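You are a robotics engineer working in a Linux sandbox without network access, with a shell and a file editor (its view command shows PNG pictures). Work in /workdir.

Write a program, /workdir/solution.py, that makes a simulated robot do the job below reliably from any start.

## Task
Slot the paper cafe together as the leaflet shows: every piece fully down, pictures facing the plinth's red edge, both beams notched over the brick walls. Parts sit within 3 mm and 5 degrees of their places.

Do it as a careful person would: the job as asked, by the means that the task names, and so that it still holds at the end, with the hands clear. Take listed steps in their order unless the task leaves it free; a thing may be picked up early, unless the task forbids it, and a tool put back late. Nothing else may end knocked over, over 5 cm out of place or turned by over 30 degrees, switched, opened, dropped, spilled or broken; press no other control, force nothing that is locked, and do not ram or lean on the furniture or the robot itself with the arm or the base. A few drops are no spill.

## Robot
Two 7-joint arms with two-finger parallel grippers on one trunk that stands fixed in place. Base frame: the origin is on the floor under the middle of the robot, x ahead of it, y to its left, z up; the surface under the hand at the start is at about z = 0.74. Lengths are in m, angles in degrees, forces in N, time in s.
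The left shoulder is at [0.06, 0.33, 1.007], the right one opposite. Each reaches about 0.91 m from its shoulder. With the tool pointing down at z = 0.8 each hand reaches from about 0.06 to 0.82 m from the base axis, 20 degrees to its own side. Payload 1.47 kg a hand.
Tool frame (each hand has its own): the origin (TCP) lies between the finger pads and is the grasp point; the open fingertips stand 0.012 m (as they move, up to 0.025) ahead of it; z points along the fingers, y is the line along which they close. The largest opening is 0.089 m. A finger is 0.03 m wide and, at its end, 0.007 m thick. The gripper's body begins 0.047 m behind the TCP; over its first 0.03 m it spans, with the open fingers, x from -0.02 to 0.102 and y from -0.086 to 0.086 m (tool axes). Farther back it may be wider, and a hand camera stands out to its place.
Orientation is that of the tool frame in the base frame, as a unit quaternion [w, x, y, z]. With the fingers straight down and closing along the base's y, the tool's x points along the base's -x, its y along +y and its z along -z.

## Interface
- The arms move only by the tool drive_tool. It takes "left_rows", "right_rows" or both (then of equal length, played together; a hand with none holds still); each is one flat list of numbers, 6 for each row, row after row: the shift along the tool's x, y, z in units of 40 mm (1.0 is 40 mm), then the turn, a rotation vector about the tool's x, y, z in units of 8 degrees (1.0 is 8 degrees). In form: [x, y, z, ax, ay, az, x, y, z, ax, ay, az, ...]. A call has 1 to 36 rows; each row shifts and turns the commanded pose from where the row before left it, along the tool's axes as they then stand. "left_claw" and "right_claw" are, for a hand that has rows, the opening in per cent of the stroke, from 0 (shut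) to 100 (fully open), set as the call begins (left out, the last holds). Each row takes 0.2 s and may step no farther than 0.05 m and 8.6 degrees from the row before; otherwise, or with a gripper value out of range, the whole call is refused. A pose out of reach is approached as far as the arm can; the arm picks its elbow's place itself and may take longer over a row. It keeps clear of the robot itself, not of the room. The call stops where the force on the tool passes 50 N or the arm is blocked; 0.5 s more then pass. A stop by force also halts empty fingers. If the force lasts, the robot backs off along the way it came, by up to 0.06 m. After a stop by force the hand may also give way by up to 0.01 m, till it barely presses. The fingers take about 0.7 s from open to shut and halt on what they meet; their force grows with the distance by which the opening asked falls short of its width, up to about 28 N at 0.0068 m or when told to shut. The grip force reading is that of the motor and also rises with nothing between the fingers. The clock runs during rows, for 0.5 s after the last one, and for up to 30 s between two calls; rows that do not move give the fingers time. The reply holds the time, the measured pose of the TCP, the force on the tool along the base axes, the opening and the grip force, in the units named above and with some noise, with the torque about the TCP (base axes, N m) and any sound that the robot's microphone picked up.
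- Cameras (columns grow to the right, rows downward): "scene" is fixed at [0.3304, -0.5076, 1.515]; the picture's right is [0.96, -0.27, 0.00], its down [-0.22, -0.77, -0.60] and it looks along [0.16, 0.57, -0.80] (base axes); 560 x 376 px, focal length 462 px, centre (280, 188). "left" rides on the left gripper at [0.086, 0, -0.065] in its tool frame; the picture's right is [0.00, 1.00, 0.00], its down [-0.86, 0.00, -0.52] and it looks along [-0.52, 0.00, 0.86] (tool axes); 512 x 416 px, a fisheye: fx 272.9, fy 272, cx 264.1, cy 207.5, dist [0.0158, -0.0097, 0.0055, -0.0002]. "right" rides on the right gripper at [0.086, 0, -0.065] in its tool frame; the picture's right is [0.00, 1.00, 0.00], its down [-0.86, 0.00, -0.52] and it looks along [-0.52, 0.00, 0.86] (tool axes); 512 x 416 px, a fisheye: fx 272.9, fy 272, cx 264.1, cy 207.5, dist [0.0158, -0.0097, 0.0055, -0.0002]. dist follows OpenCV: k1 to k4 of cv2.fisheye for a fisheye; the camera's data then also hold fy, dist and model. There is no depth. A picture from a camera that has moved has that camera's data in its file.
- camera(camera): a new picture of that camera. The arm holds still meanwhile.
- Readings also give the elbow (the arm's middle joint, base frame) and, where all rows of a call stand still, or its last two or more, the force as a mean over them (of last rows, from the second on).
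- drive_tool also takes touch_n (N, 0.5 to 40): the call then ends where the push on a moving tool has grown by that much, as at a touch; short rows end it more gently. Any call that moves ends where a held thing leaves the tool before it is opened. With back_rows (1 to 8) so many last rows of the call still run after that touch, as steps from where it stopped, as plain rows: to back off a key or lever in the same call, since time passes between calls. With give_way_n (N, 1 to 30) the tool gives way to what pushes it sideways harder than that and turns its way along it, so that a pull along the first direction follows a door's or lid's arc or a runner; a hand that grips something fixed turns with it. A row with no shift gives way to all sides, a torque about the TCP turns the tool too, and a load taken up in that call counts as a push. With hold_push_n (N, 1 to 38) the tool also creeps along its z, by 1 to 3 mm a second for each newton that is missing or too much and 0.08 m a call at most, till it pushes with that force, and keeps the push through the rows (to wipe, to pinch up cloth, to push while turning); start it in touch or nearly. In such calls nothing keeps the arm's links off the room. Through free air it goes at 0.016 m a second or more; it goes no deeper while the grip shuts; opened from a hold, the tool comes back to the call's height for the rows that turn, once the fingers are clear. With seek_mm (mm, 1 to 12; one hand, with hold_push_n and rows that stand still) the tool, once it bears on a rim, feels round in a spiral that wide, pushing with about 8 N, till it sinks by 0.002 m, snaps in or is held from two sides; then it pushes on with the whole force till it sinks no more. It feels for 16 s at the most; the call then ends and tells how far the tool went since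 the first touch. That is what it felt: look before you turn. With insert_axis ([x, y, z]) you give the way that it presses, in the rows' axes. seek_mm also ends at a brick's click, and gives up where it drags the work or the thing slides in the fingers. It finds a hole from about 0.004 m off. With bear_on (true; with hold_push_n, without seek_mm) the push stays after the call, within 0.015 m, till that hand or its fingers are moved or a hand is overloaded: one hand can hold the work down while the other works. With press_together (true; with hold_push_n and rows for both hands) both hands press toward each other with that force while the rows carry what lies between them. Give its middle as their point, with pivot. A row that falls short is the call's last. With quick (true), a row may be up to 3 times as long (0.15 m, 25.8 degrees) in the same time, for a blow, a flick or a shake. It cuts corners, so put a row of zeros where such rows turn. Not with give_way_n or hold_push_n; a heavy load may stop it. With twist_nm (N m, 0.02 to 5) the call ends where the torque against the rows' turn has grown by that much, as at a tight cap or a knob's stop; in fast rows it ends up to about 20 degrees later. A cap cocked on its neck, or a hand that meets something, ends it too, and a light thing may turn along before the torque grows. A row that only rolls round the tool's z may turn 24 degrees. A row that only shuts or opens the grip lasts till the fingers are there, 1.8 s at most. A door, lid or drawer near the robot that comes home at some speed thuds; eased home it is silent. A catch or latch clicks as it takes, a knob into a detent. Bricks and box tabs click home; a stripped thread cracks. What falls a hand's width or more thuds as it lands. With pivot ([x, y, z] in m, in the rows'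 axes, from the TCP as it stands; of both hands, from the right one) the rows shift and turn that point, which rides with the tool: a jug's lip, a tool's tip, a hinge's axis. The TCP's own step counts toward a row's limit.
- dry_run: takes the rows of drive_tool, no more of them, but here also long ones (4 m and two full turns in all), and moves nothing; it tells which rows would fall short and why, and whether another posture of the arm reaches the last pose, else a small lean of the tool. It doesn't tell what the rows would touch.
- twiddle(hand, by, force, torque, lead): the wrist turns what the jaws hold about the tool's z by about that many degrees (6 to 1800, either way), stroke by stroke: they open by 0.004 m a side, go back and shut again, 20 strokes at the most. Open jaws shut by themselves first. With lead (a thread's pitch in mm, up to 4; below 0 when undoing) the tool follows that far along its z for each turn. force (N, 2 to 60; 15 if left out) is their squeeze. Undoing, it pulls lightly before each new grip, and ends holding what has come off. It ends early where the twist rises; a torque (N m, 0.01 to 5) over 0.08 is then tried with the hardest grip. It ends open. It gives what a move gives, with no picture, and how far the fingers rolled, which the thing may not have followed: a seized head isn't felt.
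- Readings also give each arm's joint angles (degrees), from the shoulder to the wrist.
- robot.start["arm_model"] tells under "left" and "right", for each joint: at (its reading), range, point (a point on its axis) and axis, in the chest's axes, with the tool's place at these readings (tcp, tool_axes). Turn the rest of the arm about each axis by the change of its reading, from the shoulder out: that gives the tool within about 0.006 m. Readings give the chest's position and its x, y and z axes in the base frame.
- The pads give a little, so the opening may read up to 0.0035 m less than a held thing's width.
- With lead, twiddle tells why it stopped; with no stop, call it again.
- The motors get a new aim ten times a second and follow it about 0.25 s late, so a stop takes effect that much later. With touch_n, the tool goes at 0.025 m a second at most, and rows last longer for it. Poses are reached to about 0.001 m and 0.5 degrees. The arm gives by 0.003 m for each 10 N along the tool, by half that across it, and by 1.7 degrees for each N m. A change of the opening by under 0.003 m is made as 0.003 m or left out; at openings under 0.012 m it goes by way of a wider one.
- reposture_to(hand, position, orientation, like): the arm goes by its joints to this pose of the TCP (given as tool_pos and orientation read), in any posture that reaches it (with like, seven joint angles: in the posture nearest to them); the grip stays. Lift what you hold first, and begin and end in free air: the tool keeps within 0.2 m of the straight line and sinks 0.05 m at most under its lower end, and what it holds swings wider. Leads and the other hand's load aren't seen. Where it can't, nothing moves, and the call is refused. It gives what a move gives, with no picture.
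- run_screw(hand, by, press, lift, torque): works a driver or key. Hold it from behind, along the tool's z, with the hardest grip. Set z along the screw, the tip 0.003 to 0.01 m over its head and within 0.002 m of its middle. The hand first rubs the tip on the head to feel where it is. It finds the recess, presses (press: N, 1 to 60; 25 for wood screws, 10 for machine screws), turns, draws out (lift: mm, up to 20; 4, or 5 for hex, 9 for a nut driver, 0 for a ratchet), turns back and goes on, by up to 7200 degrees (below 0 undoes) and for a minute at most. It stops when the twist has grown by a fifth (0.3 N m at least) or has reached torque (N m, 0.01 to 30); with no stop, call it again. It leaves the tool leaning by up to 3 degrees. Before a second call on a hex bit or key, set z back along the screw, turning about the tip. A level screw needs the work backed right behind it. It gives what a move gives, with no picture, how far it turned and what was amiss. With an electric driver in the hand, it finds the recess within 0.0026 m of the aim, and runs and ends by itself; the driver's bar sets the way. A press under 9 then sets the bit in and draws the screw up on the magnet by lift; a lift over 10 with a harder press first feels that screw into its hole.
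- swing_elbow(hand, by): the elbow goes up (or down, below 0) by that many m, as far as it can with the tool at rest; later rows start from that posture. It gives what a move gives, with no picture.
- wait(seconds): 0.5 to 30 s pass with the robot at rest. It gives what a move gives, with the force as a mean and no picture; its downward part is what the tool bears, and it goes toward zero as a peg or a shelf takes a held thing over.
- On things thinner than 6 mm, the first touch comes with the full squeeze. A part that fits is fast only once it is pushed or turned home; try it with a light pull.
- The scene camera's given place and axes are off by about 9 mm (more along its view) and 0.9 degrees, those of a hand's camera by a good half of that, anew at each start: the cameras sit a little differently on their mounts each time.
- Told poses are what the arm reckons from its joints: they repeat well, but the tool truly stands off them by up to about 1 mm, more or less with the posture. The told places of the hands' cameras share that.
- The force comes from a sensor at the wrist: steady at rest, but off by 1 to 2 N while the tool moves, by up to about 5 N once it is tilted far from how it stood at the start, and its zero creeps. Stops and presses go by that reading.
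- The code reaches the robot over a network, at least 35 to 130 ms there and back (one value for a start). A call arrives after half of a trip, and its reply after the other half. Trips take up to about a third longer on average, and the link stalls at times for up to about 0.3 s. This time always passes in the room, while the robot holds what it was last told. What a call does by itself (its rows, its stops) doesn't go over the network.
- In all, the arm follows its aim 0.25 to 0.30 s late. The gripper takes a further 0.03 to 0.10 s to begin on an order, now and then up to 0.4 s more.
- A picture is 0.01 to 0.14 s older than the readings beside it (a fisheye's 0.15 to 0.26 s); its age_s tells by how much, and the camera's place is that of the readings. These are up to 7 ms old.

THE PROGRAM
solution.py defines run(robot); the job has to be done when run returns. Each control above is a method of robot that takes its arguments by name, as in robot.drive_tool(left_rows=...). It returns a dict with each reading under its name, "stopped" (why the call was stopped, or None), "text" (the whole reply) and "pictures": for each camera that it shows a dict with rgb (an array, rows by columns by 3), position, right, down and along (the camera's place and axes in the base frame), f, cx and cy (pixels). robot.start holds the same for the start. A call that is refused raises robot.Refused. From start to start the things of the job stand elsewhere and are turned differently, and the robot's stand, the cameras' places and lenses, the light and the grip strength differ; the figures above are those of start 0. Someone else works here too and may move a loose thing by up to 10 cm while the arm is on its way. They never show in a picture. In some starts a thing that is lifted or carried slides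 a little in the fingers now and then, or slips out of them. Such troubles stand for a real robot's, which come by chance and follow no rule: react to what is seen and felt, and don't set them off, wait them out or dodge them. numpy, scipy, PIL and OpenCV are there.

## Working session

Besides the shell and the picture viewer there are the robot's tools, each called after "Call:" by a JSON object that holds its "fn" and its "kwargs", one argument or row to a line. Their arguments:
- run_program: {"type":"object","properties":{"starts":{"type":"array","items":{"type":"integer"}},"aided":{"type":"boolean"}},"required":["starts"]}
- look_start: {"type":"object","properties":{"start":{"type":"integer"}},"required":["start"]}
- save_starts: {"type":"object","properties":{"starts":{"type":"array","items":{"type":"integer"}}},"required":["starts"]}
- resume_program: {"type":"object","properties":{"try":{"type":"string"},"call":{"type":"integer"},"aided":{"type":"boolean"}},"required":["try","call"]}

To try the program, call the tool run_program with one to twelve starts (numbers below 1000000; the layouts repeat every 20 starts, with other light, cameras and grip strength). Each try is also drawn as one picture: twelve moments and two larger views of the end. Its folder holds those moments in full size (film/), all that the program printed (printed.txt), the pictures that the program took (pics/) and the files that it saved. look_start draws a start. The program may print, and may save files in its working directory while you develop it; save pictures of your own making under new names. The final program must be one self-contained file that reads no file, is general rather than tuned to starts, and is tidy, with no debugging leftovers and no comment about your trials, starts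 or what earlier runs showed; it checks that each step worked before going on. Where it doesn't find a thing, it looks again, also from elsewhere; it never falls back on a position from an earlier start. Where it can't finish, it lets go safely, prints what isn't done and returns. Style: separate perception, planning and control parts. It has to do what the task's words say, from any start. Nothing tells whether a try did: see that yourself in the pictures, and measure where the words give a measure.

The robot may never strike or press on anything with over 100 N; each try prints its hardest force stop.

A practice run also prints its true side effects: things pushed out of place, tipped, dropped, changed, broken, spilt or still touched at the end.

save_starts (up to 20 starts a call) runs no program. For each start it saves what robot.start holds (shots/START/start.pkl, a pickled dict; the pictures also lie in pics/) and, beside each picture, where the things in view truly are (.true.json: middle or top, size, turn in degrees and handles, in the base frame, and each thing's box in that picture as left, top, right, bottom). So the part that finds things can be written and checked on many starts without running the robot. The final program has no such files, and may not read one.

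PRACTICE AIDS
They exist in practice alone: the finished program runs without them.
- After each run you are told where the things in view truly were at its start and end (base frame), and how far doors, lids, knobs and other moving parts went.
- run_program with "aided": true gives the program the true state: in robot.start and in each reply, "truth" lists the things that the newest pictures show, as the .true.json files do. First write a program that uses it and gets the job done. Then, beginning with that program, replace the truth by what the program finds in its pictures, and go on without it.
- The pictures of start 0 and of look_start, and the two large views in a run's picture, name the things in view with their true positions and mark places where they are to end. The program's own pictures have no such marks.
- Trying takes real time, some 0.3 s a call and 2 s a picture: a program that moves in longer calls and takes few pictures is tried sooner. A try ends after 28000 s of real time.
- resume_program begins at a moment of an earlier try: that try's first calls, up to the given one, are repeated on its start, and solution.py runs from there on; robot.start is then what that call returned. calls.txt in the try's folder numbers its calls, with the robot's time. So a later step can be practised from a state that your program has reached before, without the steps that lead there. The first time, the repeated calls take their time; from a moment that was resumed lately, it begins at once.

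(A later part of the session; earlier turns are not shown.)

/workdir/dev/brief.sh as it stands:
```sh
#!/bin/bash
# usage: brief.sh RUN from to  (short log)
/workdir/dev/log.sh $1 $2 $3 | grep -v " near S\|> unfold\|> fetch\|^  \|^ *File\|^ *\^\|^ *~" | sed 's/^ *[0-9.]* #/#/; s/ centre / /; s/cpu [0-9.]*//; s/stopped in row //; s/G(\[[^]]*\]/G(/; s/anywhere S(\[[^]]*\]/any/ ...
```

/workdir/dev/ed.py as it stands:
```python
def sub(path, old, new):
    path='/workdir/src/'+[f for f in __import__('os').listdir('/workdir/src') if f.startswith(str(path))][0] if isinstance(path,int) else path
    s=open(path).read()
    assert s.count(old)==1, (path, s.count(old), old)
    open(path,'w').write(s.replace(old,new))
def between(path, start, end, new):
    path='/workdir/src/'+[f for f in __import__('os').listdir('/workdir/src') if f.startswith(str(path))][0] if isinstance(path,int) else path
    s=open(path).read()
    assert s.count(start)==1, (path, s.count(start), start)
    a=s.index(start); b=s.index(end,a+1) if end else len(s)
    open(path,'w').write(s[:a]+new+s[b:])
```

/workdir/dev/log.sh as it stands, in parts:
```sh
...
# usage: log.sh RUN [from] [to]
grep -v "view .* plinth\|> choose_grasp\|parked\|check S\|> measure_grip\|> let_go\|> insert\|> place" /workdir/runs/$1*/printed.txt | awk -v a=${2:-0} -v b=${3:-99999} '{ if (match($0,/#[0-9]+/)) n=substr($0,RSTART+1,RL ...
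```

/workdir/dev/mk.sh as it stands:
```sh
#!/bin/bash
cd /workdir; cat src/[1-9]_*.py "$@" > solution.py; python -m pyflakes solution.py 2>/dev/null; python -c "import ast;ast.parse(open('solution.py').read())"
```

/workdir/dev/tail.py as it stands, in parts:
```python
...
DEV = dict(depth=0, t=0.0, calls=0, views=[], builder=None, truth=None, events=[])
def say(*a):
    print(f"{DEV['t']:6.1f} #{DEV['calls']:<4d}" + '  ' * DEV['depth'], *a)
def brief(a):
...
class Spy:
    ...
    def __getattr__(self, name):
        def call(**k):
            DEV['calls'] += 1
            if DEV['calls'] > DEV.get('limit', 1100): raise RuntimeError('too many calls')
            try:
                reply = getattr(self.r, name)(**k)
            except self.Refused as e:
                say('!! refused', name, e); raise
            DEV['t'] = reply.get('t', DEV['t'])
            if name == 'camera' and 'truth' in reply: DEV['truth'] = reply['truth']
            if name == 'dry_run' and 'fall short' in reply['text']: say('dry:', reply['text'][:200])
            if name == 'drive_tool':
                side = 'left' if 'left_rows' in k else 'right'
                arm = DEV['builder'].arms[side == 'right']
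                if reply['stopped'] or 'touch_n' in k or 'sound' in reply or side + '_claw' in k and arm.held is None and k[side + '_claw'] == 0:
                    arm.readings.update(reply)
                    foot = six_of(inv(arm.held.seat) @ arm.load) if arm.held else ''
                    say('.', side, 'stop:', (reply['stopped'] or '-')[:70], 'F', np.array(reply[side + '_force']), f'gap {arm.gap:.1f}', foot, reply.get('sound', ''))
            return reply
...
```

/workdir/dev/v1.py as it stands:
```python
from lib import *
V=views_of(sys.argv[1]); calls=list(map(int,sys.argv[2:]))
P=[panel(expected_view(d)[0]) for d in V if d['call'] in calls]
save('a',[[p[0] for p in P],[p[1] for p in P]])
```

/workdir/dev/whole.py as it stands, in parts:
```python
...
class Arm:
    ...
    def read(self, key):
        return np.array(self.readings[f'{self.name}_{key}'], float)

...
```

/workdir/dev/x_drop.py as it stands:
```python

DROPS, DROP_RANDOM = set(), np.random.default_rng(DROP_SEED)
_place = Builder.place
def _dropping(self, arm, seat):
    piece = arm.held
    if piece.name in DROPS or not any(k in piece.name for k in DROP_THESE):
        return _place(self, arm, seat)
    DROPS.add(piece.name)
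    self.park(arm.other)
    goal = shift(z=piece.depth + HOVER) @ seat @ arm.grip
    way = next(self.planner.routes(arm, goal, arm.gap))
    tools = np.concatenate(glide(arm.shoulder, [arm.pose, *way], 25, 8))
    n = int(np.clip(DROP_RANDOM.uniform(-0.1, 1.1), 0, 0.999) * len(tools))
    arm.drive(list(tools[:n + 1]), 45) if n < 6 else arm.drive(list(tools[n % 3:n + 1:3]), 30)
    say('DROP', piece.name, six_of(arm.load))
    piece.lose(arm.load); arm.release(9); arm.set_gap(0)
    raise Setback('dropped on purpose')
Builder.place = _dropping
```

```bash
cd /workdir/dev; cat log.sh; cat > p_.py <<'E'
from ed import *
sub('/workdir/dev/tail.py','''def say(*a):
    print(f"{DEV['t']:6.1f} #{DEV['calls']:<4d}" + '  ' * DEV['depth'], *a)''','''import builtins
LOG = open('log.txt', 'w')
def say(*a):
    builtins.print(f"{DEV['t']:6.1f} #{DEV['calls']:<4d}" + '  ' * DEV['depth'], *a, file=LOG, flush=True)
def print(*a):
    builtins.print(*a, file=LOG, flush=True); builtins.print(f"#{DEV['calls']}", *[str(x)[-600:] for x in a])''')
sub('/workdir/dev/tail.py',"DEV.get('limit', 1100)","DEV.get('limit', 2200)")
E
python p_.py; sed -i 's/printed.txt/log.txt/' log.sh; cat log.sh
cat > x_cfg.py <<'E'
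DROP_SEED, DROP_THESE = None, ['']
E
python - <<'E'
s=open('/workdir/dev/x_drop.py').read()
s=s.replace("""    if piece.name in DROPS or not any(k in piece.name for k in DROP_THESE):
        return _place(self, arm, seat)
    DROPS.add(piece.name)
""","""    skip = piece.name in DROPS or not any(k in piece.name for k in DROP_THESE) or DROP_RANDOM.random() > DROP_ODDS
    DROPS.add(piece.name)
    if skip:
        return _place(self, arm, seat)
""")
open('/workdir/dev/x_drop.py','w').write(s)
E
echo "DROP_ODDS = 0.4" >> x_cfg.py; ./mk.sh dev/tail.py dev/x_cfg.py dev/x_drop.py
```

```text
#!/bin/bash
# usage: log.sh RUN [from] [to]
grep -v "view .* plinth\|> choose_grasp\|parked\|check S\|> measure_grip\|> let_go\|> insert\|> place" /workdir/runs/$1*/printed.txt | awk -v a=${2:-0} -v b=${3:-99999} '{ if (match($0,/#[0-9]+/)) n=substr($0,RSTART+1,RLENGTH-1)+0; if (n>=a && n<=b) print}' | sed 's/  */ /g; s/stopped in row \([0-9]*\) ([a-z]* hand): the force on the tool changed by as[a-z ]*/touch@\1 /' | cut -c1-170
#!/bin/bash
# usage: log.sh RUN [from] [to]
grep -v "view .* plinth\|> choose_grasp\|parked\|check S\|> measure_grip\|> let_go\|> insert\|> place" /workdir/runs/$1*/log.txt | awk -v a=${2:-0} -v b=${3:-99999} '{ if (match($0,/#[0-9]+/)) n=substr($0,RSTART+1,RLENGTH-1)+0; if (n>=a && n<=b) print}' | sed 's/  */ /g; s/stopped in row \([0-9]*\) ([a-z]* hand): the force on the tool changed by as[a-z ]*/touch@\1 /' | cut -c1-170
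```

Call:
{"fn": "run_program", "kwargs": {
  "starts": [34,35,36,37]
}}

```text
start 34: the program ran to its end; ended at 1206 s after 595 calls; force stops 0; side effects: none; picture: runs/030_start34/film.png
truly, at the start (base frame, m): espresso machine cutout middle [0.55, -0.215, 0.787], turned -90.0 degrees; dresser cutout middle [0.55, -0.305, 0.79], turned -90.0 degrees; counter cutout middle [0.55, 0.215, 0.781], turned -90.0 degrees; pot plant cutout middle [0.55, 0.12, 0.783], turned -90.0 degrees; red chair cutout middle [0.475, -0.205, 0.778], turned -90.0 degrees; round table cutout middle [0.475, 0.25, 0.776], turned -90.0 degrees; blue chair cutout middle [0.475, 0.12, 0.778], turned -90.0 degrees; flower box cutout middle [0.475, -0.31, 0.771], turned -90.0 degrees; chalkboard cutout middle [0.475, 0.182, 0.775], turned -90.0 degrees; striped wall cutout middle [0.647, -0.04, 0.807], turned -90.0 degrees; brick wall cutout middle [0.64, 0.182, 0.807], turned -90.0 degrees; brick wall cutout middle [0.64, -0.262, 0.807], turned -90.0 degrees; bunting beam cutout middle [0.41, 0.182, 0.764], turned -90.0 degrees; awning beam cutout middle [0.41, -0.262, 0.77], turned -90.0 degrees; chequered plinth middle [0.52, -0.04, 0.759], turned -90.0 degrees; blue project board middle [0.525, -0.04, 0.751], turned -90.0 degrees
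truly, at the end (base frame, m): espresso machine cutout middle [0.447, 0.003, 0.792], turned -78.0 degrees; dresser cutout middle [0.461, -0.065, 0.795], turned -78.0 degrees; counter cutout middle [0.423, -0.018, 0.785], turned -78.0 degrees; pot plant cutout middle [0.438, -0.089, 0.788], turned -78.0 degrees; red chair cutout middle [0.393, -0.012, 0.783], turned -78.0 degrees; round table cutout middle [0.401, -0.046, 0.78], turned -78.0 degrees; blue chair cutout middle [0.408, -0.08, 0.783], turned -78.0 degrees; flower box cutout middle [0.357, -0.002, 0.776], turned -78.0 degrees; chalkboard cutout middle [0.379, -0.103, 0.78], turned -78.0 degrees; striped wall cutout middle [0.479, -0.027, 0.811], turned -78.0 degrees; brick wall cutout middle [0.402, 0.039, 0.811], turned -168.0 degrees; brick wall cutout middle [0.436, -0.118, 0.811], turned -168.0 degrees; bunting beam cutout middle [0.458, -0.032, 0.86], turned -78.0 degrees; awning beam cutout middle [0.38, -0.048, 0.866], turned -78.0 degrees; chequered plinth middle [0.419, -0.04, 0.759], turned -78.0 degrees
#82 espresso machine: dropped on purpose
#157 counter: dropped on purpose
#249 round table: dropped on purpose
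#337 flower box: dropped on purpose
#447 left brick wall: dropped on purpose
#454 left brick wall: the board has been moved
#595 The cafe is built.
#595 cpu 238.893857425 calls 595 attempts [3, 2, 2, 6, 2, 6, 2, 5, 2, 2, 6, 2, 2, 2]

start 35: the program ran to its end; ended at 1648 s after 748 calls; force stops 0; side effects: none; picture: runs/030_start35/film.png
truly, at the start (base frame, m): espresso machine cutout middle [0.55, -0.165, 0.787], turned -90.0 degrees; dresser cutout middle [0.55, -0.255, 0.79], turned -90.0 degrees; counter cutout middle [0.55, 0.265, 0.781], turned -90.0 degrees; pot plant cutout middle [0.55, 0.17, 0.783], turned -90.0 degrees; red chair cutout middle [0.475, -0.155, 0.778], turned -90.0 degrees; round table cutout middle [0.475, 0.3, 0.776], turned -90.0 degrees; blue chair cutout middle [0.475, 0.17, 0.778], turned -90.0 degrees; flower box cutout middle [0.475, -0.26, 0.771], turned -90.0 degrees; chalkboard cutout middle [0.475, 0.232, 0.775], turned -90.0 degrees; striped wall cutout middle [0.647, 0.01, 0.807], turned -90.0 degrees; brick wall cutout middle [0.64, 0.232, 0.807], turned -90.0 degrees; brick wall cutout middle [0.64, -0.212, 0.807], turned -90.0 degrees; bunting beam cutout middle [0.41, 0.232, 0.764], turned -90.0 degrees; awning beam cutout middle [0.41, -0.212, 0.77], turned -90.0 degrees; chequered plinth middle [0.52, 0.01, 0.759], turned -90.0 degrees; blue project board middle [0.525, 0.01, 0.751], turned -90.0 degrees
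truly, at the end (base frame, m): espresso machine cutout middle [0.555, 0.047, 0.792], turned -90.0 degrees; dresser cutout middle [0.556, -0.023, 0.795], turned -90.0 degrees; counter cutout middle [0.529, 0.031, 0.785], turned -90.0 degrees; pot plant cutout middle [0.53, -0.041, 0.788], turned -90.0 degrees; red chair cutout middle [0.501, 0.043, 0.783], turned -90.0 degrees; round table cutout middle [0.501, 0.009, 0.78], turned -90.0 degrees; blue chair cutout middle [0.501, -0.026, 0.783], turned -90.0 degrees; flower box cutout middle [0.468, 0.06, 0.776], turned -90.0 degrees; chalkboard cutout middle [0.468, -0.043, 0.78], turned -90.0 degrees; striped wall cutout middle [0.586, 0.011, 0.811], turned -90.0 degrees; brick wall cutout middle [0.52, 0.091, 0.811], turned -180.0 degrees; brick wall cutout middle [0.52, -0.069, 0.811], turned -180.0 degrees; bunting beam cutout middle [0.56, 0.011, 0.86], turned -90.0 degrees; awning beam cutout middle [0.48, 0.011, 0.866], turned -90.0 degrees
#82 espresso machine: dropped on purpose
#142 pot plant: dropped on purpose
#202 blue chair: dropped on purpose
#285 red chair: dropped on purpose
#323 red chair: the right arm fell short of its goal
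#359 flower box: dropped on purpose
#405 round table: the left fingers brushed something
#410 round table: it slipped out of the fingers
#505 chalkboard: dropped on purpose
#596 left brick wall: dropped on purpose
#748 The cafe is built.
#748 cpu 364.114761811 calls 748 attempts [3, 2, 3, 2, 5, 9, 6, 5, 5, 2, 5, 2, 2, 2]

start 36: the program ran to its end; ended at 1250 s after 595 calls; force stops 0; side effects: none; picture: runs/030_start36/film.png
truly, at the start (base frame, m): espresso machine cutout middle [0.5, -0.115, 0.787], turned -90.0 degrees; dresser cutout middle [0.5, -0.205, 0.79], turned -90.0 degrees; counter cutout middle [0.5, 0.315, 0.781], turned -90.0 degrees; pot plant cutout middle [0.5, 0.22, 0.783], turned -90.0 degrees; red chair cutout middle [0.425, -0.105, 0.778], turned -90.0 degrees; round table cutout middle [0.425, 0.35, 0.776], turned -90.0 degrees; blue chair cutout middle [0.425, 0.22, 0.778], turned -90.0 degrees; flower box cutout middle [0.425, -0.21, 0.771], turned -90.0 degrees; chalkboard cutout middle [0.425, 0.282, 0.775], turned -90.0 degrees; striped wall cutout middle [0.597, 0.06, 0.807], turned -90.0 degrees; brick wall cutout middle [0.59, 0.282, 0.807], turned -90.0 degrees; brick wall cutout middle [0.59, -0.162, 0.807], turned -90.0 degrees; bunting beam cutout middle [0.36, 0.282, 0.764], turned -90.0 degrees; awning beam cutout middle [0.36, -0.162, 0.77], turned -90.0 degrees; chequered plinth middle [0.47, 0.06, 0.759], turned -90.0 degrees; blue project board middle [0.475, 0.06, 0.751], turned -90.0 degrees
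truly, at the end (base frame, m): espresso machine cutout middle [0.508, 0.097, 0.792], turned -90.0 degrees; dresser cutout middle [0.509, 0.027, 0.795], turned -90.0 degrees; counter cutout middle [0.481, 0.081, 0.785], turned -90.0 degrees; pot plant cutout middle [0.482, 0.009, 0.788], turned -90.0 degrees; red chair cutout middle [0.453, 0.093, 0.783], turned -90.0 degrees; round table cutout middle [0.454, 0.059, 0.78], turned -90.0 degrees; blue chair cutout middle [0.454, 0.024, 0.783], turned -90.0 degrees; flower box cutout middle [0.42, 0.111, 0.776], turned -90.0 degrees; chalkboard cutout middle [0.421, 0.007, 0.78], turned -90.0 degrees; striped wall cutout middle [0.539, 0.061, 0.811], turned -90.0 degrees; brick wall cutout middle [0.472, 0.141, 0.811], turned -180.0 degrees; brick wall cutout middle [0.473, -0.019, 0.811], turned -180.0 degrees; bunting beam cutout middle [0.512, 0.061, 0.86], turned 90.0 degrees; awning beam cutout middle [0.433, 0.06, 0.866], turned -90.0 degrees; chequered plinth middle [0.472, 0.061, 0.759], turned -90.0 degrees
#171 blue chair: dropped on purpose
#292 chalkboard: dropped on purpose
#377 right brick wall: dropped on purpose
#437 bunting beam: dropped on purpose
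#517 awning beam: dropped on purpose
#595 Not in place: espresso machine, dresser
#595 cpu 324.153099653 calls 595 attempts [2, 2, 2, 2, 5, 2, 2, 2, 3, 2, 2, 5, 5, 4]

start 37: the program ran to its end; ended at 1172 s after 600 calls; force stops 0; side effects: none; picture: runs/030_start37/film.png
truly, at the start (base frame, m): espresso machine cutout middle [0.45, -0.215, 0.787], turned -90.0 degrees; dresser cutout middle [0.45, -0.305, 0.79], turned -90.0 degrees; counter cutout middle [0.45, 0.215, 0.781], turned -90.0 degrees; pot plant cutout middle [0.45, 0.12, 0.783], turned -90.0 degrees; red chair cutout middle [0.375, -0.205, 0.778], turned -90.0 degrees; round table cutout middle [0.375, 0.25, 0.776], turned -90.0 degrees; blue chair cutout middle [0.375, 0.12, 0.778], turned -90.0 degrees; flower box cutout middle [0.375, -0.31, 0.771], turned -90.0 degrees; chalkboard cutout middle [0.375, 0.182, 0.775], turned -90.0 degrees; striped wall cutout middle [0.547, -0.04, 0.807], turned -90.0 degrees; brick wall cutout middle [0.54, 0.182, 0.807], turned -90.0 degrees; brick wall cutout middle [0.54, -0.262, 0.807], turned -90.0 degrees; bunting beam cutout middle [0.31, 0.182, 0.764], turned -90.0 degrees; awning beam cutout middle [0.31, -0.262, 0.77], turned -90.0 degrees; chequered plinth middle [0.42, -0.04, 0.759], turned -90.0 degrees; blue project board middle [0.425, -0.04, 0.751], turned -90.0 degrees
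truly, at the end (base frame, m): espresso machine cutout middle [0.455, -0.004, 0.792], turned -90.0 degrees; dresser cutout middle [0.455, -0.074, 0.795], turned -90.0 degrees; counter cutout middle [0.428, -0.02, 0.785], turned -90.0 degrees; pot plant cutout middle [0.428, -0.092, 0.788], turned -90.0 degrees; red chair cutout middle [0.4, -0.007, 0.783], turned -90.0 degrees; round table cutout middle [0.4, -0.042, 0.78], turned -90.0 degrees; flower box cutout middle [0.367, 0.01, 0.776], turned -90.0 degrees; chalkboard cutout middle [0.367, -0.094, 0.78], turned -90.0 degrees; striped wall cutout middle [0.486, -0.04, 0.811], turned -90.0 degrees; brick wall cutout middle [0.42, 0.04, 0.811], turned 0.0 degrees; brick wall cutout middle [0.419, -0.12, 0.811], turned -180.0 degrees; bunting beam cutout middle [0.459, -0.04, 0.86], turned -90.0 degrees; awning beam cutout middle [0.379, -0.04, 0.866], turned -90.0 degrees; chequered plinth middle [0.419, -0.04, 0.759], turned -90.0 degrees
#127 pot plant: dropped on purpose
#269 red chair: dropped on purpose
#347 chalkboard: dropped on purpose
#436 left brick wall: dropped on purpose
#457 left brick wall: the right arm finds no free way
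#600 The cafe is built.
#600 cpu 219.32494317 calls 600 attempts [2, 2, 6, 2, 2, 2, 5, 2, 5, 2, 7, 2, 2, 2]
```

```bash
cd /workdir; grep -n "espresso\|dresser" runs/030_start36/log.txt | awk -F'#' '$2+0>110' | cut -c1-160 | head -20; dev/brief.sh 030_start36 437 600 | head -120
```

```text
103: 158.0 #114      = dresser centre [ 37.  -33.8  27.5] yaw -90.0 tilt 1.4  TRUE 
369: 636.8 #342    = espresso machine centre [38.  36.  23.9] yaw -90.0 tilt 3.2  TRUE 
373: 636.8 #342    = dresser centre [ 38.2 -33.9  27.4] yaw -90.0 tilt 3.2  TRUE 
#437  left stop: - F [-0.1 0.4 -0.7] gap 0.0 
bunting beam: dropped on purpose
#437 > search bunting beam
#451 any gain 0.07 like 0.72 cover 0.57)
#457 any gain 0.07 like 0.75 cover 1.08)
#457 = bunting beam [ -2.3 219.2 -1.2] yaw 89.7 tilt 3.0 TRUE 
#457 < choose_grasp (left, G( gap 18 w 3 bite 25 pitch 0)) 
#460  left stop: - F [-0.3 0.5 -0.2] gap 17.5 
#462  left stop: - F [-0.1 0.3 -0.6] gap 2.7 
#463 > wall_tops right
#468 = right brick wall [ 0.3 -80.4 44] yaw -180.0 tilt 0.4 TRUE 
#471 > relocate right
#480 = left brick wall [ 0.6 80.1 44] yaw 180.0 tilt 0.1 TRUE 
#480 tops [ 0.7 -0.1]
#487 dry: right hand would fall short: row 3 (row 3: the arm would meet the other arm; short by 0.038 m and 3.0 degrees; no clear postu
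#488 dry: right hand would fall short: row 3, 4 (row 3: the arm would meet the other arm; short by 0.038 m and 3.0 degrees; no clear po
#489 dry: right hand would fall short: row 5, 6 (row 5: the arm would meet the other arm; short by 0.038 m and 3.0 degrees; no clear po
#490 dry: right hand would fall short: row 3, 4 (row 3: the arm would meet the other arm; short by 0.038 m and 3.0 degrees; no clear po
#493 = bunting beam [ 39.5 1.7 143.3] yaw -90.2 tilt 0.3 TRUE 
#493 grip [ 0.8 27.6 0 -0.3 127.2 -127.2]
#493 > straddle left
#494  left stop: touch@27 F [0 0.5 0.2] gap 2.7 [ 0.5 -0.8 0.1 0 -0.2 -0.1] 
#494 < straddle True 
#497 dry: right hand would fall short: row 1 (row 1: the arm would meet the other arm; short by 0.048 m and 8.0 degrees; no clear postu
#498 dry: right hand would fall short: row 1, 2 (row 1: the arm would meet the other arm; short by 0.033 m and 8.0 degrees; no clear po
#499 dry: right hand would fall short: row 1, 2 (row 1: the arm would meet the other arm; short by 0.036 m and 8.0 degrees; no clear po
#500 dry: right hand would fall short: row 3, 4 (row 3: the arm would meet the other arm; short by 0.037 m and 8.0 degrees; no clear po
#501 dry: right hand would fall short: row 2, 3 (row 2: the arm would meet the other arm; short by 0.058 m and 9.0 degrees; no clear po
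#502 = bunting beam [39.5 -0.3 93.5] yaw -90.0 tilt 2.1 TRUE 
#502 < choose_grasp (right, G( gap 18 w 3 bite 21 pitch 0)) 
#508 = awning beam [-111.1 -222.8 3] yaw -90.0 tilt 1.1 TRUE 
#508 < choose_grasp (right, G( gap 18 w 3 bite 21 pitch 0)) 
#511  right stop: - F [-0.7 0.2 0.7] gap 17.2 
#513  right stop: - F [-1.9 0 0.4] gap 2.7 
#515 DROP awning beam [-40.1 -1 211.6 69.4 -69.1 -69.5]
#517  right stop: - F [-0.4 -0.3 0.3] gap 0.0 
awning beam: dropped on purpose
#517 > search awning beam
#533 any gain 0.00 like 0.07 cover 0.00)
#539 any gain -0.03 like 0.34 cover 0.09)
#551 any gain 0.03 like 0.55 cover 1.43)
#563 any gain 0.18 like 0.53 cover 1.19)
#569 any gain 0.61 like 0.75 cover 2.05)
#569 any gain 0.02 like 0.41 cover 0.57)
#569 any gain -0.05 like 0.07 cover 0.65)
#569 = awning beam [-40.5 0.1 97.6] yaw -91.8 tilt 2.9 TRUE 
#569 > reseat awning beam
#569 < choose_grasp (left, G( gap 18 w 3 bite 37 pitch 0)) 
#572  left stop: - F [-0.3 0.3 0] gap 17.5 
#574  left stop: - F [ 0.3 0 -0.1] gap 2.7 
#575  left stop: touch@8 F [-0.7 0.3 1.8] gap 2.7 [-0 0.1 -0.6 -0.1 0.1 -0.7] 
#581 = awning beam [-40.2 -0.3 99] yaw -90.0 tilt 0.6 TRUE 
#581 > inspect 
#593 = left brick wall [-0.7 80.4 44] yaw 180.0 tilt 0.4 TRUE 
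#593 = right brick wall [ 0.6 -79.9 44] yaw -180.0 tilt 0.1 TRUE 
#593 = bunting beam [39.7 -0 93.5] yaw -90.0 tilt 1.5 TRUE 
#593 = awning beam [-39.9 -0 99] yaw -90.0 tilt 0.4 TRUE 
#593 > finish 
Not in place: espresso machine, dresser
 calls 595 attempts [2, 2, 2, 2, 5, 2, 2, 2, 3, 2, 2, 5, 5, 4]
```

View /workdir/runs/030_start36/film.png

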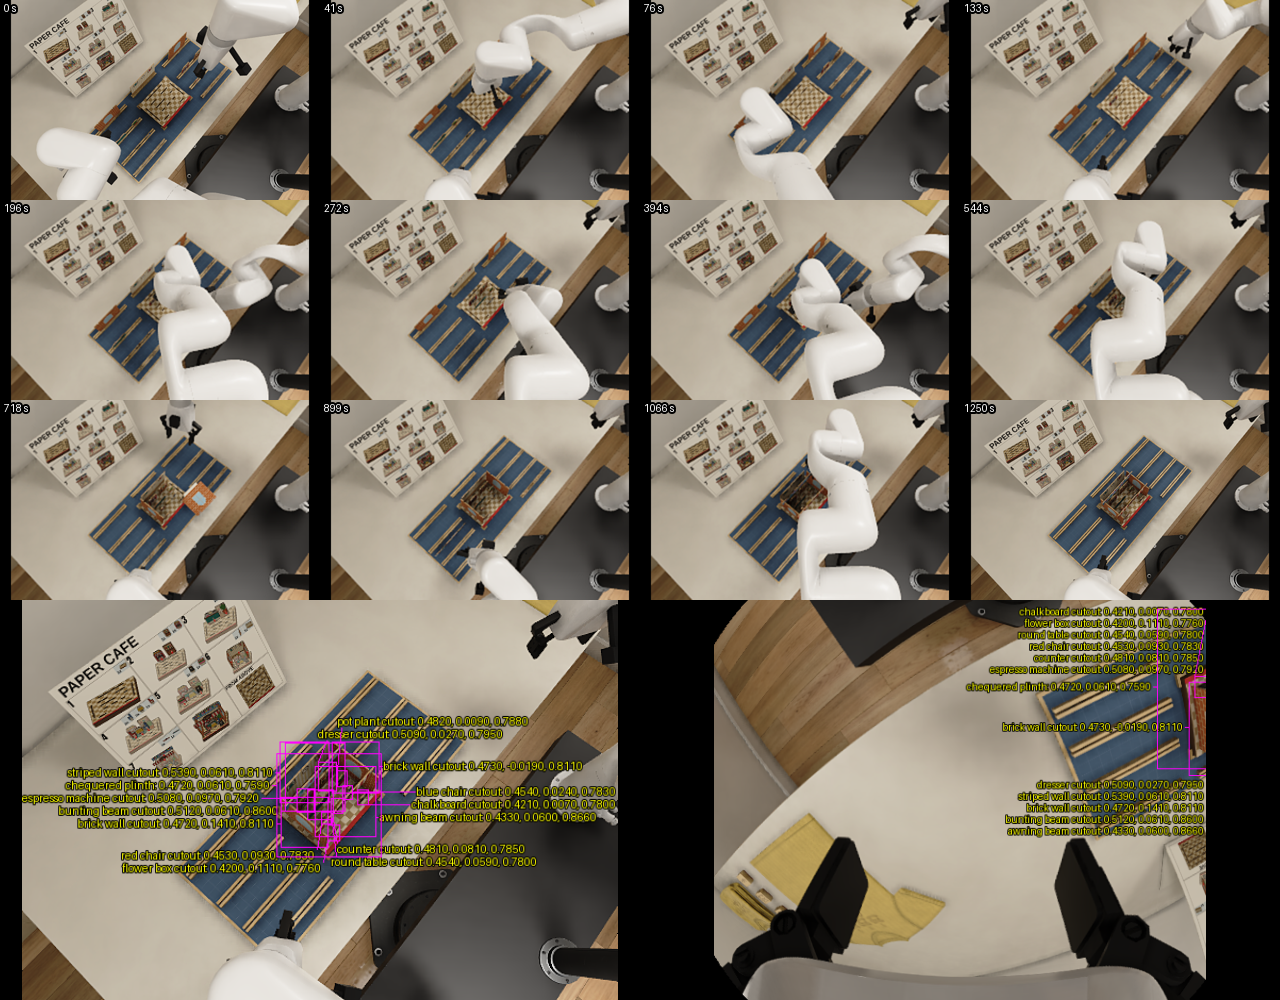

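```bash
cd /workdir; dev/brief.sh 030_start35 355 480 | grep -v " any \|dry:" | head -70; echo; dev/brief.sh 030_start34 425 520 | grep -v "dry:" | head -50
```

```text
#355  right stop: - F [ 0.5 -0.1 0.6] gap 2.9 
#357 DROP flower box [-51.7 50.3 30.7 69.4 -69.3 -69.1]
#359  right stop: - F [-0.2 0.1 0.4] gap 0.0 
flower box: dropped on purpose
#359 > search flower box
#386 = flower box [-52.7 53.1 12.9] yaw -89.5 tilt 12.7 TRUE 
#386 < choose_grasp (right, G( gap 48.93413610164906 w 36.93413610164906 bite 1.074196696281433 pitch 0.0)) 
#391 > feel_down right G( gap 48.93413610164906 w 36.93413610164906 bite 1.074196696281433 pitch 0.0)
#392  right stop: - F [-0.4 0.3 4] gap 49.3 
#392 < feel_down True 
#393  right stop: - F [-0.6 -0.5 7.4] gap 36.8 
#395 > hand_over right
#402 = round table [-169.3 -75.9 80.4] yaw 176.4 tilt 71.0 TRUE 
#402 grip [ 4 9.2 -26.8 -1.9 3.6 -68.1]
#405  left stop: 4 (right hand): the held thing left the tool; the comma F [0.9 0.5 0.5] gap 23.5 
round table: the left fingers brushed something
#405 > set_down right
round table: it slipped out of the fingers
#410 > search round table
#431 = round table [-119.2 -36.9 -14.9] yaw -23.7 tilt 90.0 TRUE 
#431 < choose_grasp (right, G( gap 48.782897193458794 w 36.782897193458794 bite 1.97564697265625 pitch 0.0)) 
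#436 > feel_down right G( gap 48.782897193458794 w 36.782897193458794 bite 1.97564697265625 pitch 0.0)
#437  right stop: touch@13 F [ 0.5 -0.2 1.1] gap 48.4 
#438 < feel_down True 
#439  right stop: - F [0.2 1 2.9] gap 36.5 
#441 > hand_over right
#448 = round table [-66.9 -27.7 103.2] yaw 179.7 tilt 53.5 TRUE 
#448 grip [ -1.6 12.6 -26.9 2.2 7.2 -88.6]
#452  left stop: - F [0.9 0.4 0.6] gap 24.1 
#453  left stop: - F [ 0.8 -2.2 2.5] gap 3.2 
#464 = round table [-18.5 -1.1 56.5] yaw -90.4 tilt 0.3 TRUE 
#464 grip [ 0.7 57.5 0 -0.4 -127.1 127.1]
#465  left stop: touch@20 F [0.8 0.2 0.8] gap 2.9 [-0.1 1.1 -0.2 0.1 -0.4 0.3] 
#465 < insert True 
#470 = round table [-18.2 -2.2 12.7] yaw -90.0 tilt 1.8 TRUE 
#470 < choose_grasp (left, G( gap 18 w 3 bite 25 pitch 0)) 
#475  left stop: - F [0.6 0.3 0.5] gap 18.0 
#477  left stop: - F [0.7 0 0.5] gap 2.9 

#434 = espresso machine [36.1 35.8 24] yaw -90.0 tilt 0.2 TRUE 
#434 = dresser [ 36.3 -33.8 27.5] yaw -90.0 tilt 0.5 TRUE 
#434 = pot plant [ 8.9 -52 20.5] yaw -90.0 tilt 0.1 TRUE 
#434 = counter [ 9.7 20.3 17.5] yaw -90.0 tilt 1.4 TRUE 
#434 = blue chair [-18.5 -37.1 15] yaw -90.0 tilt 1.0 TRUE 
#434 = round table [-18.5 -1.7 12.7] yaw -90.0 tilt 1.1 TRUE 
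#434 = red chair [-18.5 33.6 15] yaw -90.0 tilt 1.1 TRUE 
#434 = flower box [-51.9 50.1 8] yaw -90.0 tilt 0.3 TRUE 
#434 = chalkboard [-51.5 -54.1 12.2] yaw -90.0 tilt 1.1 TRUE 
#434 = striped wall [61.4 -0.4 43.9] yaw -90.0 tilt 2.6 TRUE 
#434 < choose_grasp (left, G( gap 18 w 3 bite 37 pitch 0)) 
#439 = left brick wall [119.3 222 40] yaw -90.0 tilt 0.1 TRUE 
#439 < choose_grasp (left, G( gap 18 w 3 bite 37 pitch 0)) 
#442  left stop: - F [0.3 0.9 0] gap 17.6 
#443  left stop: - F [0.3 0.7 0.2] gap 2.9 
#445 DROP left brick wall [ 39.6 128.3 30.4 88 -23.4 -23.4]
#447  left stop: - F [0.3 0.3 0.1] gap 2.9 
left brick wall: dropped on purpose
#447 > search left brick wall
#451 > relocate left
left brick wall: the board has been moved
#454 > search left brick wall
#466 any gain 0.78 like 0.85 cover 1.66)
#472 any gain 1.28 like 0.85 cover 2.72)
#472 = left brick wall [123.9 166.6 -3.4] yaw -5.9 tilt 90.1 TRUE 
#472 < choose_grasp (left, G( gap 26.0 w 3.0 bite 9.0 pitch -38.0)) 
#474 > scoop_up left G( gap 26.0 w 3.0 bite 9.0 pitch -38.0)
#475  left stop: touch@6 F [ 0.3 -0.4 1.4] gap 25.6 
#477  left stop: - F [0.4 0.2 0.9] gap 25.9 
#478  left stop: - F [0.6 0.5 3] gap 5.6 
#479 < scoop_up True 
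#480  left stop: - F [0.4 0.3 0.6] gap 3.2 
#488 = left brick wall [-0.3 79.2 85.7] yaw 0.0 tilt 0.6 TRUE 
#488 grip [ 24.7 131.6 0 -0.6 127 -127]
#489  left stop: touch@19 F [0.1 0.3 0.5] gap 2.9 [-0.2 0.3 0.9 -0.2 -0.1 -0.2] 
#489 < insert True 
#492 = left brick wall [-0.1 82.8 43.9] yaw 0.0 tilt 2.9 TRUE 
#492 < choose_grasp (right, G( gap 18 w 3 bite 37 pitch 0)) 
#498 = right brick wall [ 122.3 -221.3 40] yaw -90.0 tilt 0.3 TRUE 
#498 < choose_grasp (right, G( gap 18 w 3 bite 37 pitch 0)) 
#501  right stop: - F [ 0.3 -0.6 -0.2] gap 17.6 
#502  right stop: - F [ 0 -0.7 -0.1] gap 2.9 
#510 = right brick wall [ 0.6 -79.7 88.2] yaw -179.7 tilt 0.7 TRUE 
#510 grip [ -0.1 101.3 0 -0.8 126.9 -126.9]
#511  right stop: touch@19 F [ 0.3 -0.6 0.2] gap 3.2 [-0.9 1 0.8 -0.1 -0 -0.2] 
#511 < insert True 
#514 = right brick wall [ 0.1 -78.4 44] yaw -180.0 tilt 1.6 TRUE 
#514 < choose_grasp (left, G( gap 18 w 3 bite 13 pitch 0)) 
#519 = bunting beam [-110.2 222.5 -2.5] yaw -90.0 tilt 3.2 TRUE 
#519 < choose_grasp (left, G( gap 18 w 3 bite 13 pitch 0)) 
```

```bash
cd /workdir; dev/brief.sh 030_start37 434 520 | grep -v "dry:" | head -40; grep -n " #533 " runs/030_start36/log.txt | cut -c1-130; for s in 34 35 36 37; do grep -c "> relocate" runs/030_start$s/log.txt;  grep -c "> rise" runs/030_start$s/log.txt; done
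```

```text
#434 DROP left brick wall [ 90 188.1 27.2 57.6 -85.5 -85.1]
#436  left stop: - F [ 0 -0.4 -0.3] gap 0.0 
left brick wall: dropped on purpose
#436 > search left brick wall
#449 any gain 0.87 like 0.87 cover 1.65)
#455 any gain 1.88 like 0.87 cover 3.38)
#455 = left brick wall [ 37.5 208.6 -3.4] yaw -110.9 tilt 90.2 TRUE 
#455 < choose_grasp (right, G( gap 26.0 w 3.0 bite 9.0 pitch 48.0)) 
left brick wall: the right arm finds no free way
#457 < choose_grasp (left, G( gap 26.0 w 3.0 bite 9.0 pitch -48.0)) 
#460 > scoop_up left G( gap 26.0 w 3.0 bite 9.0 pitch -48.0)
#461  left stop: - F [ 0.2 -0.5 -0.2] gap 25.6 
#462  left stop: - F [ 0.2 -0.5 -0.4] gap 25.6 
#463  left stop: - F [ 0.4 -0.7 1.7] gap 8.6 
#464 < scoop_up True 
#465  left stop: - F [ 0.3 -0.4 -0.4] gap 2.9 
#466 > hand_over left
#474 = left brick wall [ -1.4 47.7 173] yaw -71.7 tilt 45.0 TRUE 
#474 grip [-77.9 57.7 -0 68.5 70.4 70.4]
#479  right stop: - F [-0.2 -1 0.1] gap 23.8 
#480  right stop: - F [-1.9 -1.9 0.5] gap 3.2 
#492 = left brick wall [ 1.7 80.4 88.5] yaw -0.2 tilt 0.2 TRUE 
#492 grip [ -9 102.3 0 89.8 7.7 7.7]
#493  right stop: touch@20 F [-0.5 -1.3 1.3] gap 3.2 [ 1 0.3 -0.5 -0.1 -0.1 0.1] 
#493 < insert True 
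#496 = left brick wall [ 0.2 80.2 44] yaw 0.0 tilt 0.2 TRUE 
#496 < choose_grasp (right, G( gap 18 w 3 bite 37 pitch 0)) 
#502 = right brick wall [ 122.1 -220.6 40] yaw -90.0 tilt 0.1 TRUE 
#502 < choose_grasp (right, G( gap 18 w 3 bite 37 pitch 0)) 
#505  right stop: - F [-0.5 -1.1 0] gap 18.0 
#506  right stop: - F [-0.9 -1 0.1] gap 3.2 
#513 = right brick wall [ -0.8 -81.3 86.7] yaw 180.0 tilt 0.6 TRUE 
#513 grip [ 0 101.6 0 -0.4 -127.1 127.1]
#514  right stop: touch@14 F [-0.8 -0.3 0.3] gap 2.9 [-0.6 9 -0.5 0.1 0.1 -0.4] 
#515  right stop: touch@5 F [-0.8 -0.9 1] gap 2.9 [-0.2 8.5 -0.2 0.1 -0 -0.4] 
#517  right stop: touch@10 F [-0.2 -1 0] gap 2.9 [-0.1 8.3 0.1 -0.1 -0 -0] 
#518  right stop: touch@10 F [-0.1 -1.9 0.8] gap 2.9 [-0.7 -0.3 0.8 -0 0.1 -0] 
#518 < insert True 
592:1039.0 #533    view left plinth None misfit 0.06
593:1039.0 #533    near S([ 37.1  36.2 -12.   70.  -70.  -68.8] gain 0.01 like 0.36 cover 0.37)
594:1039.0 #533    near S([ 36.4 -33.8 -12.   69.2 -69.2 -69.3] gain 0.05 like 0.39 cover 0.52)
595:1039.0 #533    near S([  9.9 -52.1 -12.   69.9 -69.9 -68.9] gain 0.06 like 0.75 cover 0.33)
596:1039.0 #533    near S([  9.7  20.4 -12.   69.4 -69.4 -69.2] gain 0.03 like 0.63 cover 0.29)
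597:1039.0 #533    near S([-17.9 -37.3 -12.   69.8 -69.8 -68.9] gain 0.06 like 0.63 cover 0.32)
598:1039.0 #533    near S([-17.8  -2.1 -12.   69.4 -69.4 -69.2] gain 0.10 like 0.65 cover 0.43)
599:1039.0 #533    near S([-17.8  33.5 -12.   69.  -69.  -69.5] gain 0.06 like 0.66 cover 0.32)
600:1039.0 #533    near S([-50.8  50.2 -12.   70.4 -70.4 -68.6] gain 0.11 like 0.73 cover 0.35)
601:1039.0 #533    near S([-53.2 -53.8 -11.1  68.  -68.6 -70.4] gain 0.15 like 0.75 cover 0.48)
602:1039.0 #533    near S([ 64.8  -0.2 -12.   67.7 -67.7 -70.3] gain 0.15 like 0.41 cover 0.49)
603:1039.0 #533    near S([  0.3  80.7 -12.    0.  126.9 127.6] gain 0.34 like 0.66 cover 1.10)
604:1039.0 #533    near S([  -0.9  -80.3  -12.     0.  -127.8 -126.8] gain 0.24 like 0.63 cover 0.90)
605:1039.0 #533    near S([ 39.7  -0.3  80.   69.1 -69.1 -69.4] gain 0.29 like 0.70 cover 0.87)
606:1039.0 #533    anywhere S([ 106.3  -47.1   29.6  -58.7 -116.5   49.6] gain 0.00 like 0.07 cover 0.00)
1
0
2
0
1
0
1
0
```

```bash
cd /workdir; awk -F'#' '$2+0>=443 && $2+0<=458' runs/030_start34/log.txt | cut -c1-150; sed -n 443,456p runs/030_start34/calls.txt | cut -c1-200; cd dev; python v1.py 030_start34 439 450 451 454 >/dev/null; cd ..; dev/brief.sh 030_start35 244 386 | grep -v "dry:" | head -70; awk -F'#' '$2+0>=372 && $2+0<=386' runs/030_start35/log.txt | grep "near S\|anywh" | cut -c1-130
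```

```text
 872.3 #443    . left stop: - F [0.3 0.7 0.2] gap 2.9  
 874.5 #444  parked right [  36.  -55.  -29.  141.  -23.   90. -131.]
 877.4 #445  DROP left brick wall [ 39.6 128.3  30.4  88.  -23.4 -23.4]
 880.5 #447  . left stop: - F [0.3 0.3 0.1] gap 2.9  
 880.5 #447  > search  left brick wall
 880.5 #447    parked right [  36.  -55.  -29.  141.  -23.   90. -131.]
 887.4 #451    view left plinth None misfit 0.44
 887.4 #451    > relocate  left
 890.4 #454  > search  left brick wall
 890.4 #454    parked right [  36.  -55.  -29.  141.  -23.   90. -131.]
 893.7 #457    view left plinth [-0.3, 0.7, -0.8, -0.2, 0.2, 0.1] misfit 0.02
443 872.3 s drive_tool
444 874.5 s drive_tool
445 877.4 s drive_tool
446 878.9 s drive_tool
447 880.5 s drive_tool
448 880.9 s dry_run
449 885.3 s drive_tool
450 887.4 s drive_tool
451 887.5 s camera
452 888.1 s dry_run
453 890.4 s drive_tool
454 890.5 s camera
455 891.1 s dry_run
456 893.7 s drive_tool
#247 = round table [-44.9 290.6 8.7] yaw -90.0 tilt 0.2 TRUE 
#247 < choose_grasp (left, G( gap 18 w 3 bite 33 pitch 0)) 
#251  left stop: - F [0.3 0.2 0] gap 18.0 
#252  left stop: - F [-0.5 0.4 0] gap 3.2 
#265 = round table [-19.3 -1.6 56.9] yaw -90.0 tilt 3.2 TRUE 
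#265 grip [ 1.5 41.4 0 -3.4 -125.7 125.7]
#266  left stop: touch@20 F [0.5 0.2 0.5] gap 3.2 [ 0.3 0.8 0.2 0.3 -0.1 0.2] 
#266 < insert True 
#269 = round table [-17.6 -1.7 12.7] yaw -90.0 tilt 3.2 TRUE 
#269 < choose_grasp (right, G( gap 18 w 3 bite 37 pitch 0)) 
#275 = red chair [ -43.4 -165.1 10.9] yaw -90.0 tilt 0.8 TRUE 
#275 < choose_grasp (right, G( gap 18 w 3 bite 37 pitch 0)) 
#279  right stop: - F [-0.2 0 0] gap 17.7 
#281  right stop: - F [-1.6 0.1 0.2] gap 2.9 
#283 DROP red chair [-31.8 -59.2 67.6 69.4 -69.3 -69.2]
#285  right stop: - F [ 0.1 -0.3 0.1] gap 0.0 
red chair: dropped on purpose
#285 > search red chair
#300 any gain 0.38 like 0.79 cover 1.39)
#307 any gain 0.94 like 0.83 cover 3.40)
#307 = red chair [-32.1 -59.5 27.4] yaw -91.0 tilt 0.7 TRUE 
#307 < choose_grasp (right, G( gap 18 w 3 bite 37 pitch 0)) 
#311  right stop: - F [-0.2 -0.3 0.4] gap 17.7 
#313  right stop: - F [-0.3 -0.1 0.6] gap 2.9 
#321 = red chair [-18.4 34.1 58.2] yaw -90.0 tilt 2.1 TRUE 
#321 grip [ 7.4 42.5 -0 90 -1.6 -1.6]
#322  right stop: touch@6 F [-0.5 0.1 0.2] gap 2.9 [-0.5 25.1 -0.8 0.2 -0 0.7] 
#323 SHORT right [-1.7 -0.9 -7.2 0.2 -0.5 0] goal [ -19.2 25.6 46.5 -126.2 126.2 2.3] [ 8 34 35 103 -23 49 144] t: 669.3 left_tool_pos:
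red chair: the right arm fell short of its goal
#325 SHORT right [ 2 1.1 7.1 -0.3 0.1 0] goal [ -19 25.6 74.5 -126.2 126.2 2.3] [ 8 32 36 103 -22 51 143] t: 671.7 left_tool_pos: [0.40
#328 SHORT right [ 2.4 -1 -1.7 0.3 0.2 0.3] goal [-212.3 -378.6 270.2 46.8 173.8 -0] [ -10 -46 0 142 0 84 -159] t: 684.3 left_tool_pos:
#339 = red chair [-18.4 31 59.3] yaw -90.1 tilt 0.7 TRUE 
#339 grip [ 7.1 43.2 -0 90 -1 -1]
#340  right stop: touch@4 F [-0.8 0 0.3] gap 2.9 [-0.1 34.6 -1 0.2 0.1 -0.9] 
#342  right stop: touch@15 F [0.6 0 0.8] gap 2.9 [-0.1 0.4 -0.1 -0.3 -0.1 0.3] 
#342 < insert True 
#345 = red chair [-17.6 32.8 15] yaw -90.0 tilt 2.9 TRUE 
#345 < choose_grasp (right, G( gap 18 w 3 bite 25 pitch 0)) 
#350 = flower box [ -43.6 -269.3 4] yaw -90.0 tilt 0.8 TRUE 
#350 < choose_grasp (right, G( gap 18 w 3 bite 25 pitch 0)) 
#353  right stop: - F [0.1 0.1 0] gap 18.0 
#355  right stop: - F [ 0.5 -0.1 0.6] gap 2.9 
#357 DROP flower box [-51.7 50.3 30.7 69.4 -69.3 -69.1]
#359  right stop: - F [-0.2 0.1 0.4] gap 0.0 
flower box: dropped on purpose
#359 > search flower box
#374 any gain 0.42 like 0.62 cover 1.99)
#380 any gain 1.01 like 0.68 cover 4.26)
#380 any gain 1.48 like 0.90 cover 4.29)
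#380 any gain 0.54 like 0.81 cover 1.78)
#386 any gain 1.00 like 0.85 cover 3.48)
#386 = flower box [-52.7 53.1 12.9] yaw -89.5 tilt 12.7 TRUE 
#386 < choose_grasp (right, G( gap 48.93413610164906 w 36.93413610164906 bite 1.074196696281433 pitch 0.0)) 
 767.0 #374    near S([ 35.   35.4 -11.4  66.3 -67.6 -71.2] gain 0.28 like 0.78 cover 0.91)
 767.0 #374    near S([ 35.3 -34.1 -12.   66.9 -66.9 -70.8] gain 0.35 like 0.73 cover 0.95)
 767.0 #374    near S([  8.7 -51.4 -12.6  68.5 -69.9 -71.8] gain 0.23 like 0.71 cover 0.63)
 767.0 #374    near S([ 10.2  19.  -12.   69.2 -69.2 -69.3] gain 0.24 like 0.63 cover 0.74)
 767.0 #374    near S([-18.6 -36.6 -12.   69.4 -69.4 -69.2] gain 0.28 like 0.70 cover 0.85)
 767.0 #374    near S([-20.2  -4.  -12.   71.5 -71.5 -67.8] gain -0.03 like 0.23 cover 1.04)
 767.0 #374    near S([-18.7  33.2 -12.   68.4 -68.4 -69.9] gain 0.40 like 0.76 cover 0.97)
 767.0 #374    anywhere S([-34.  -16.8   1.5 -62.1 168.   -0.4] gain 0.42 like 0.62 cover 1.99)
 791.5 #380    anywhere S([-36.1 -17.3   1.3 -52.4 170.8   1.7] gain 1.01 like 0.68 cover 4.26)
 791.5 #380    anywhere S([-24.  -13.3   1.4 -89.7 154.6   1.1] gain 1.48 like 0.90 cover 4.29)
 791.5 #380    anywhere S([-52.6  48.7  -6.7  60.2 -74.6 -59.4] gain 0.54 like 0.81 cover 1.78)
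 837.4 #386    anywhere S([-52.5  48.7  -6.6  60.3 -74.8 -59.3] gain 1.00 like 0.85 cover 3.48)
```

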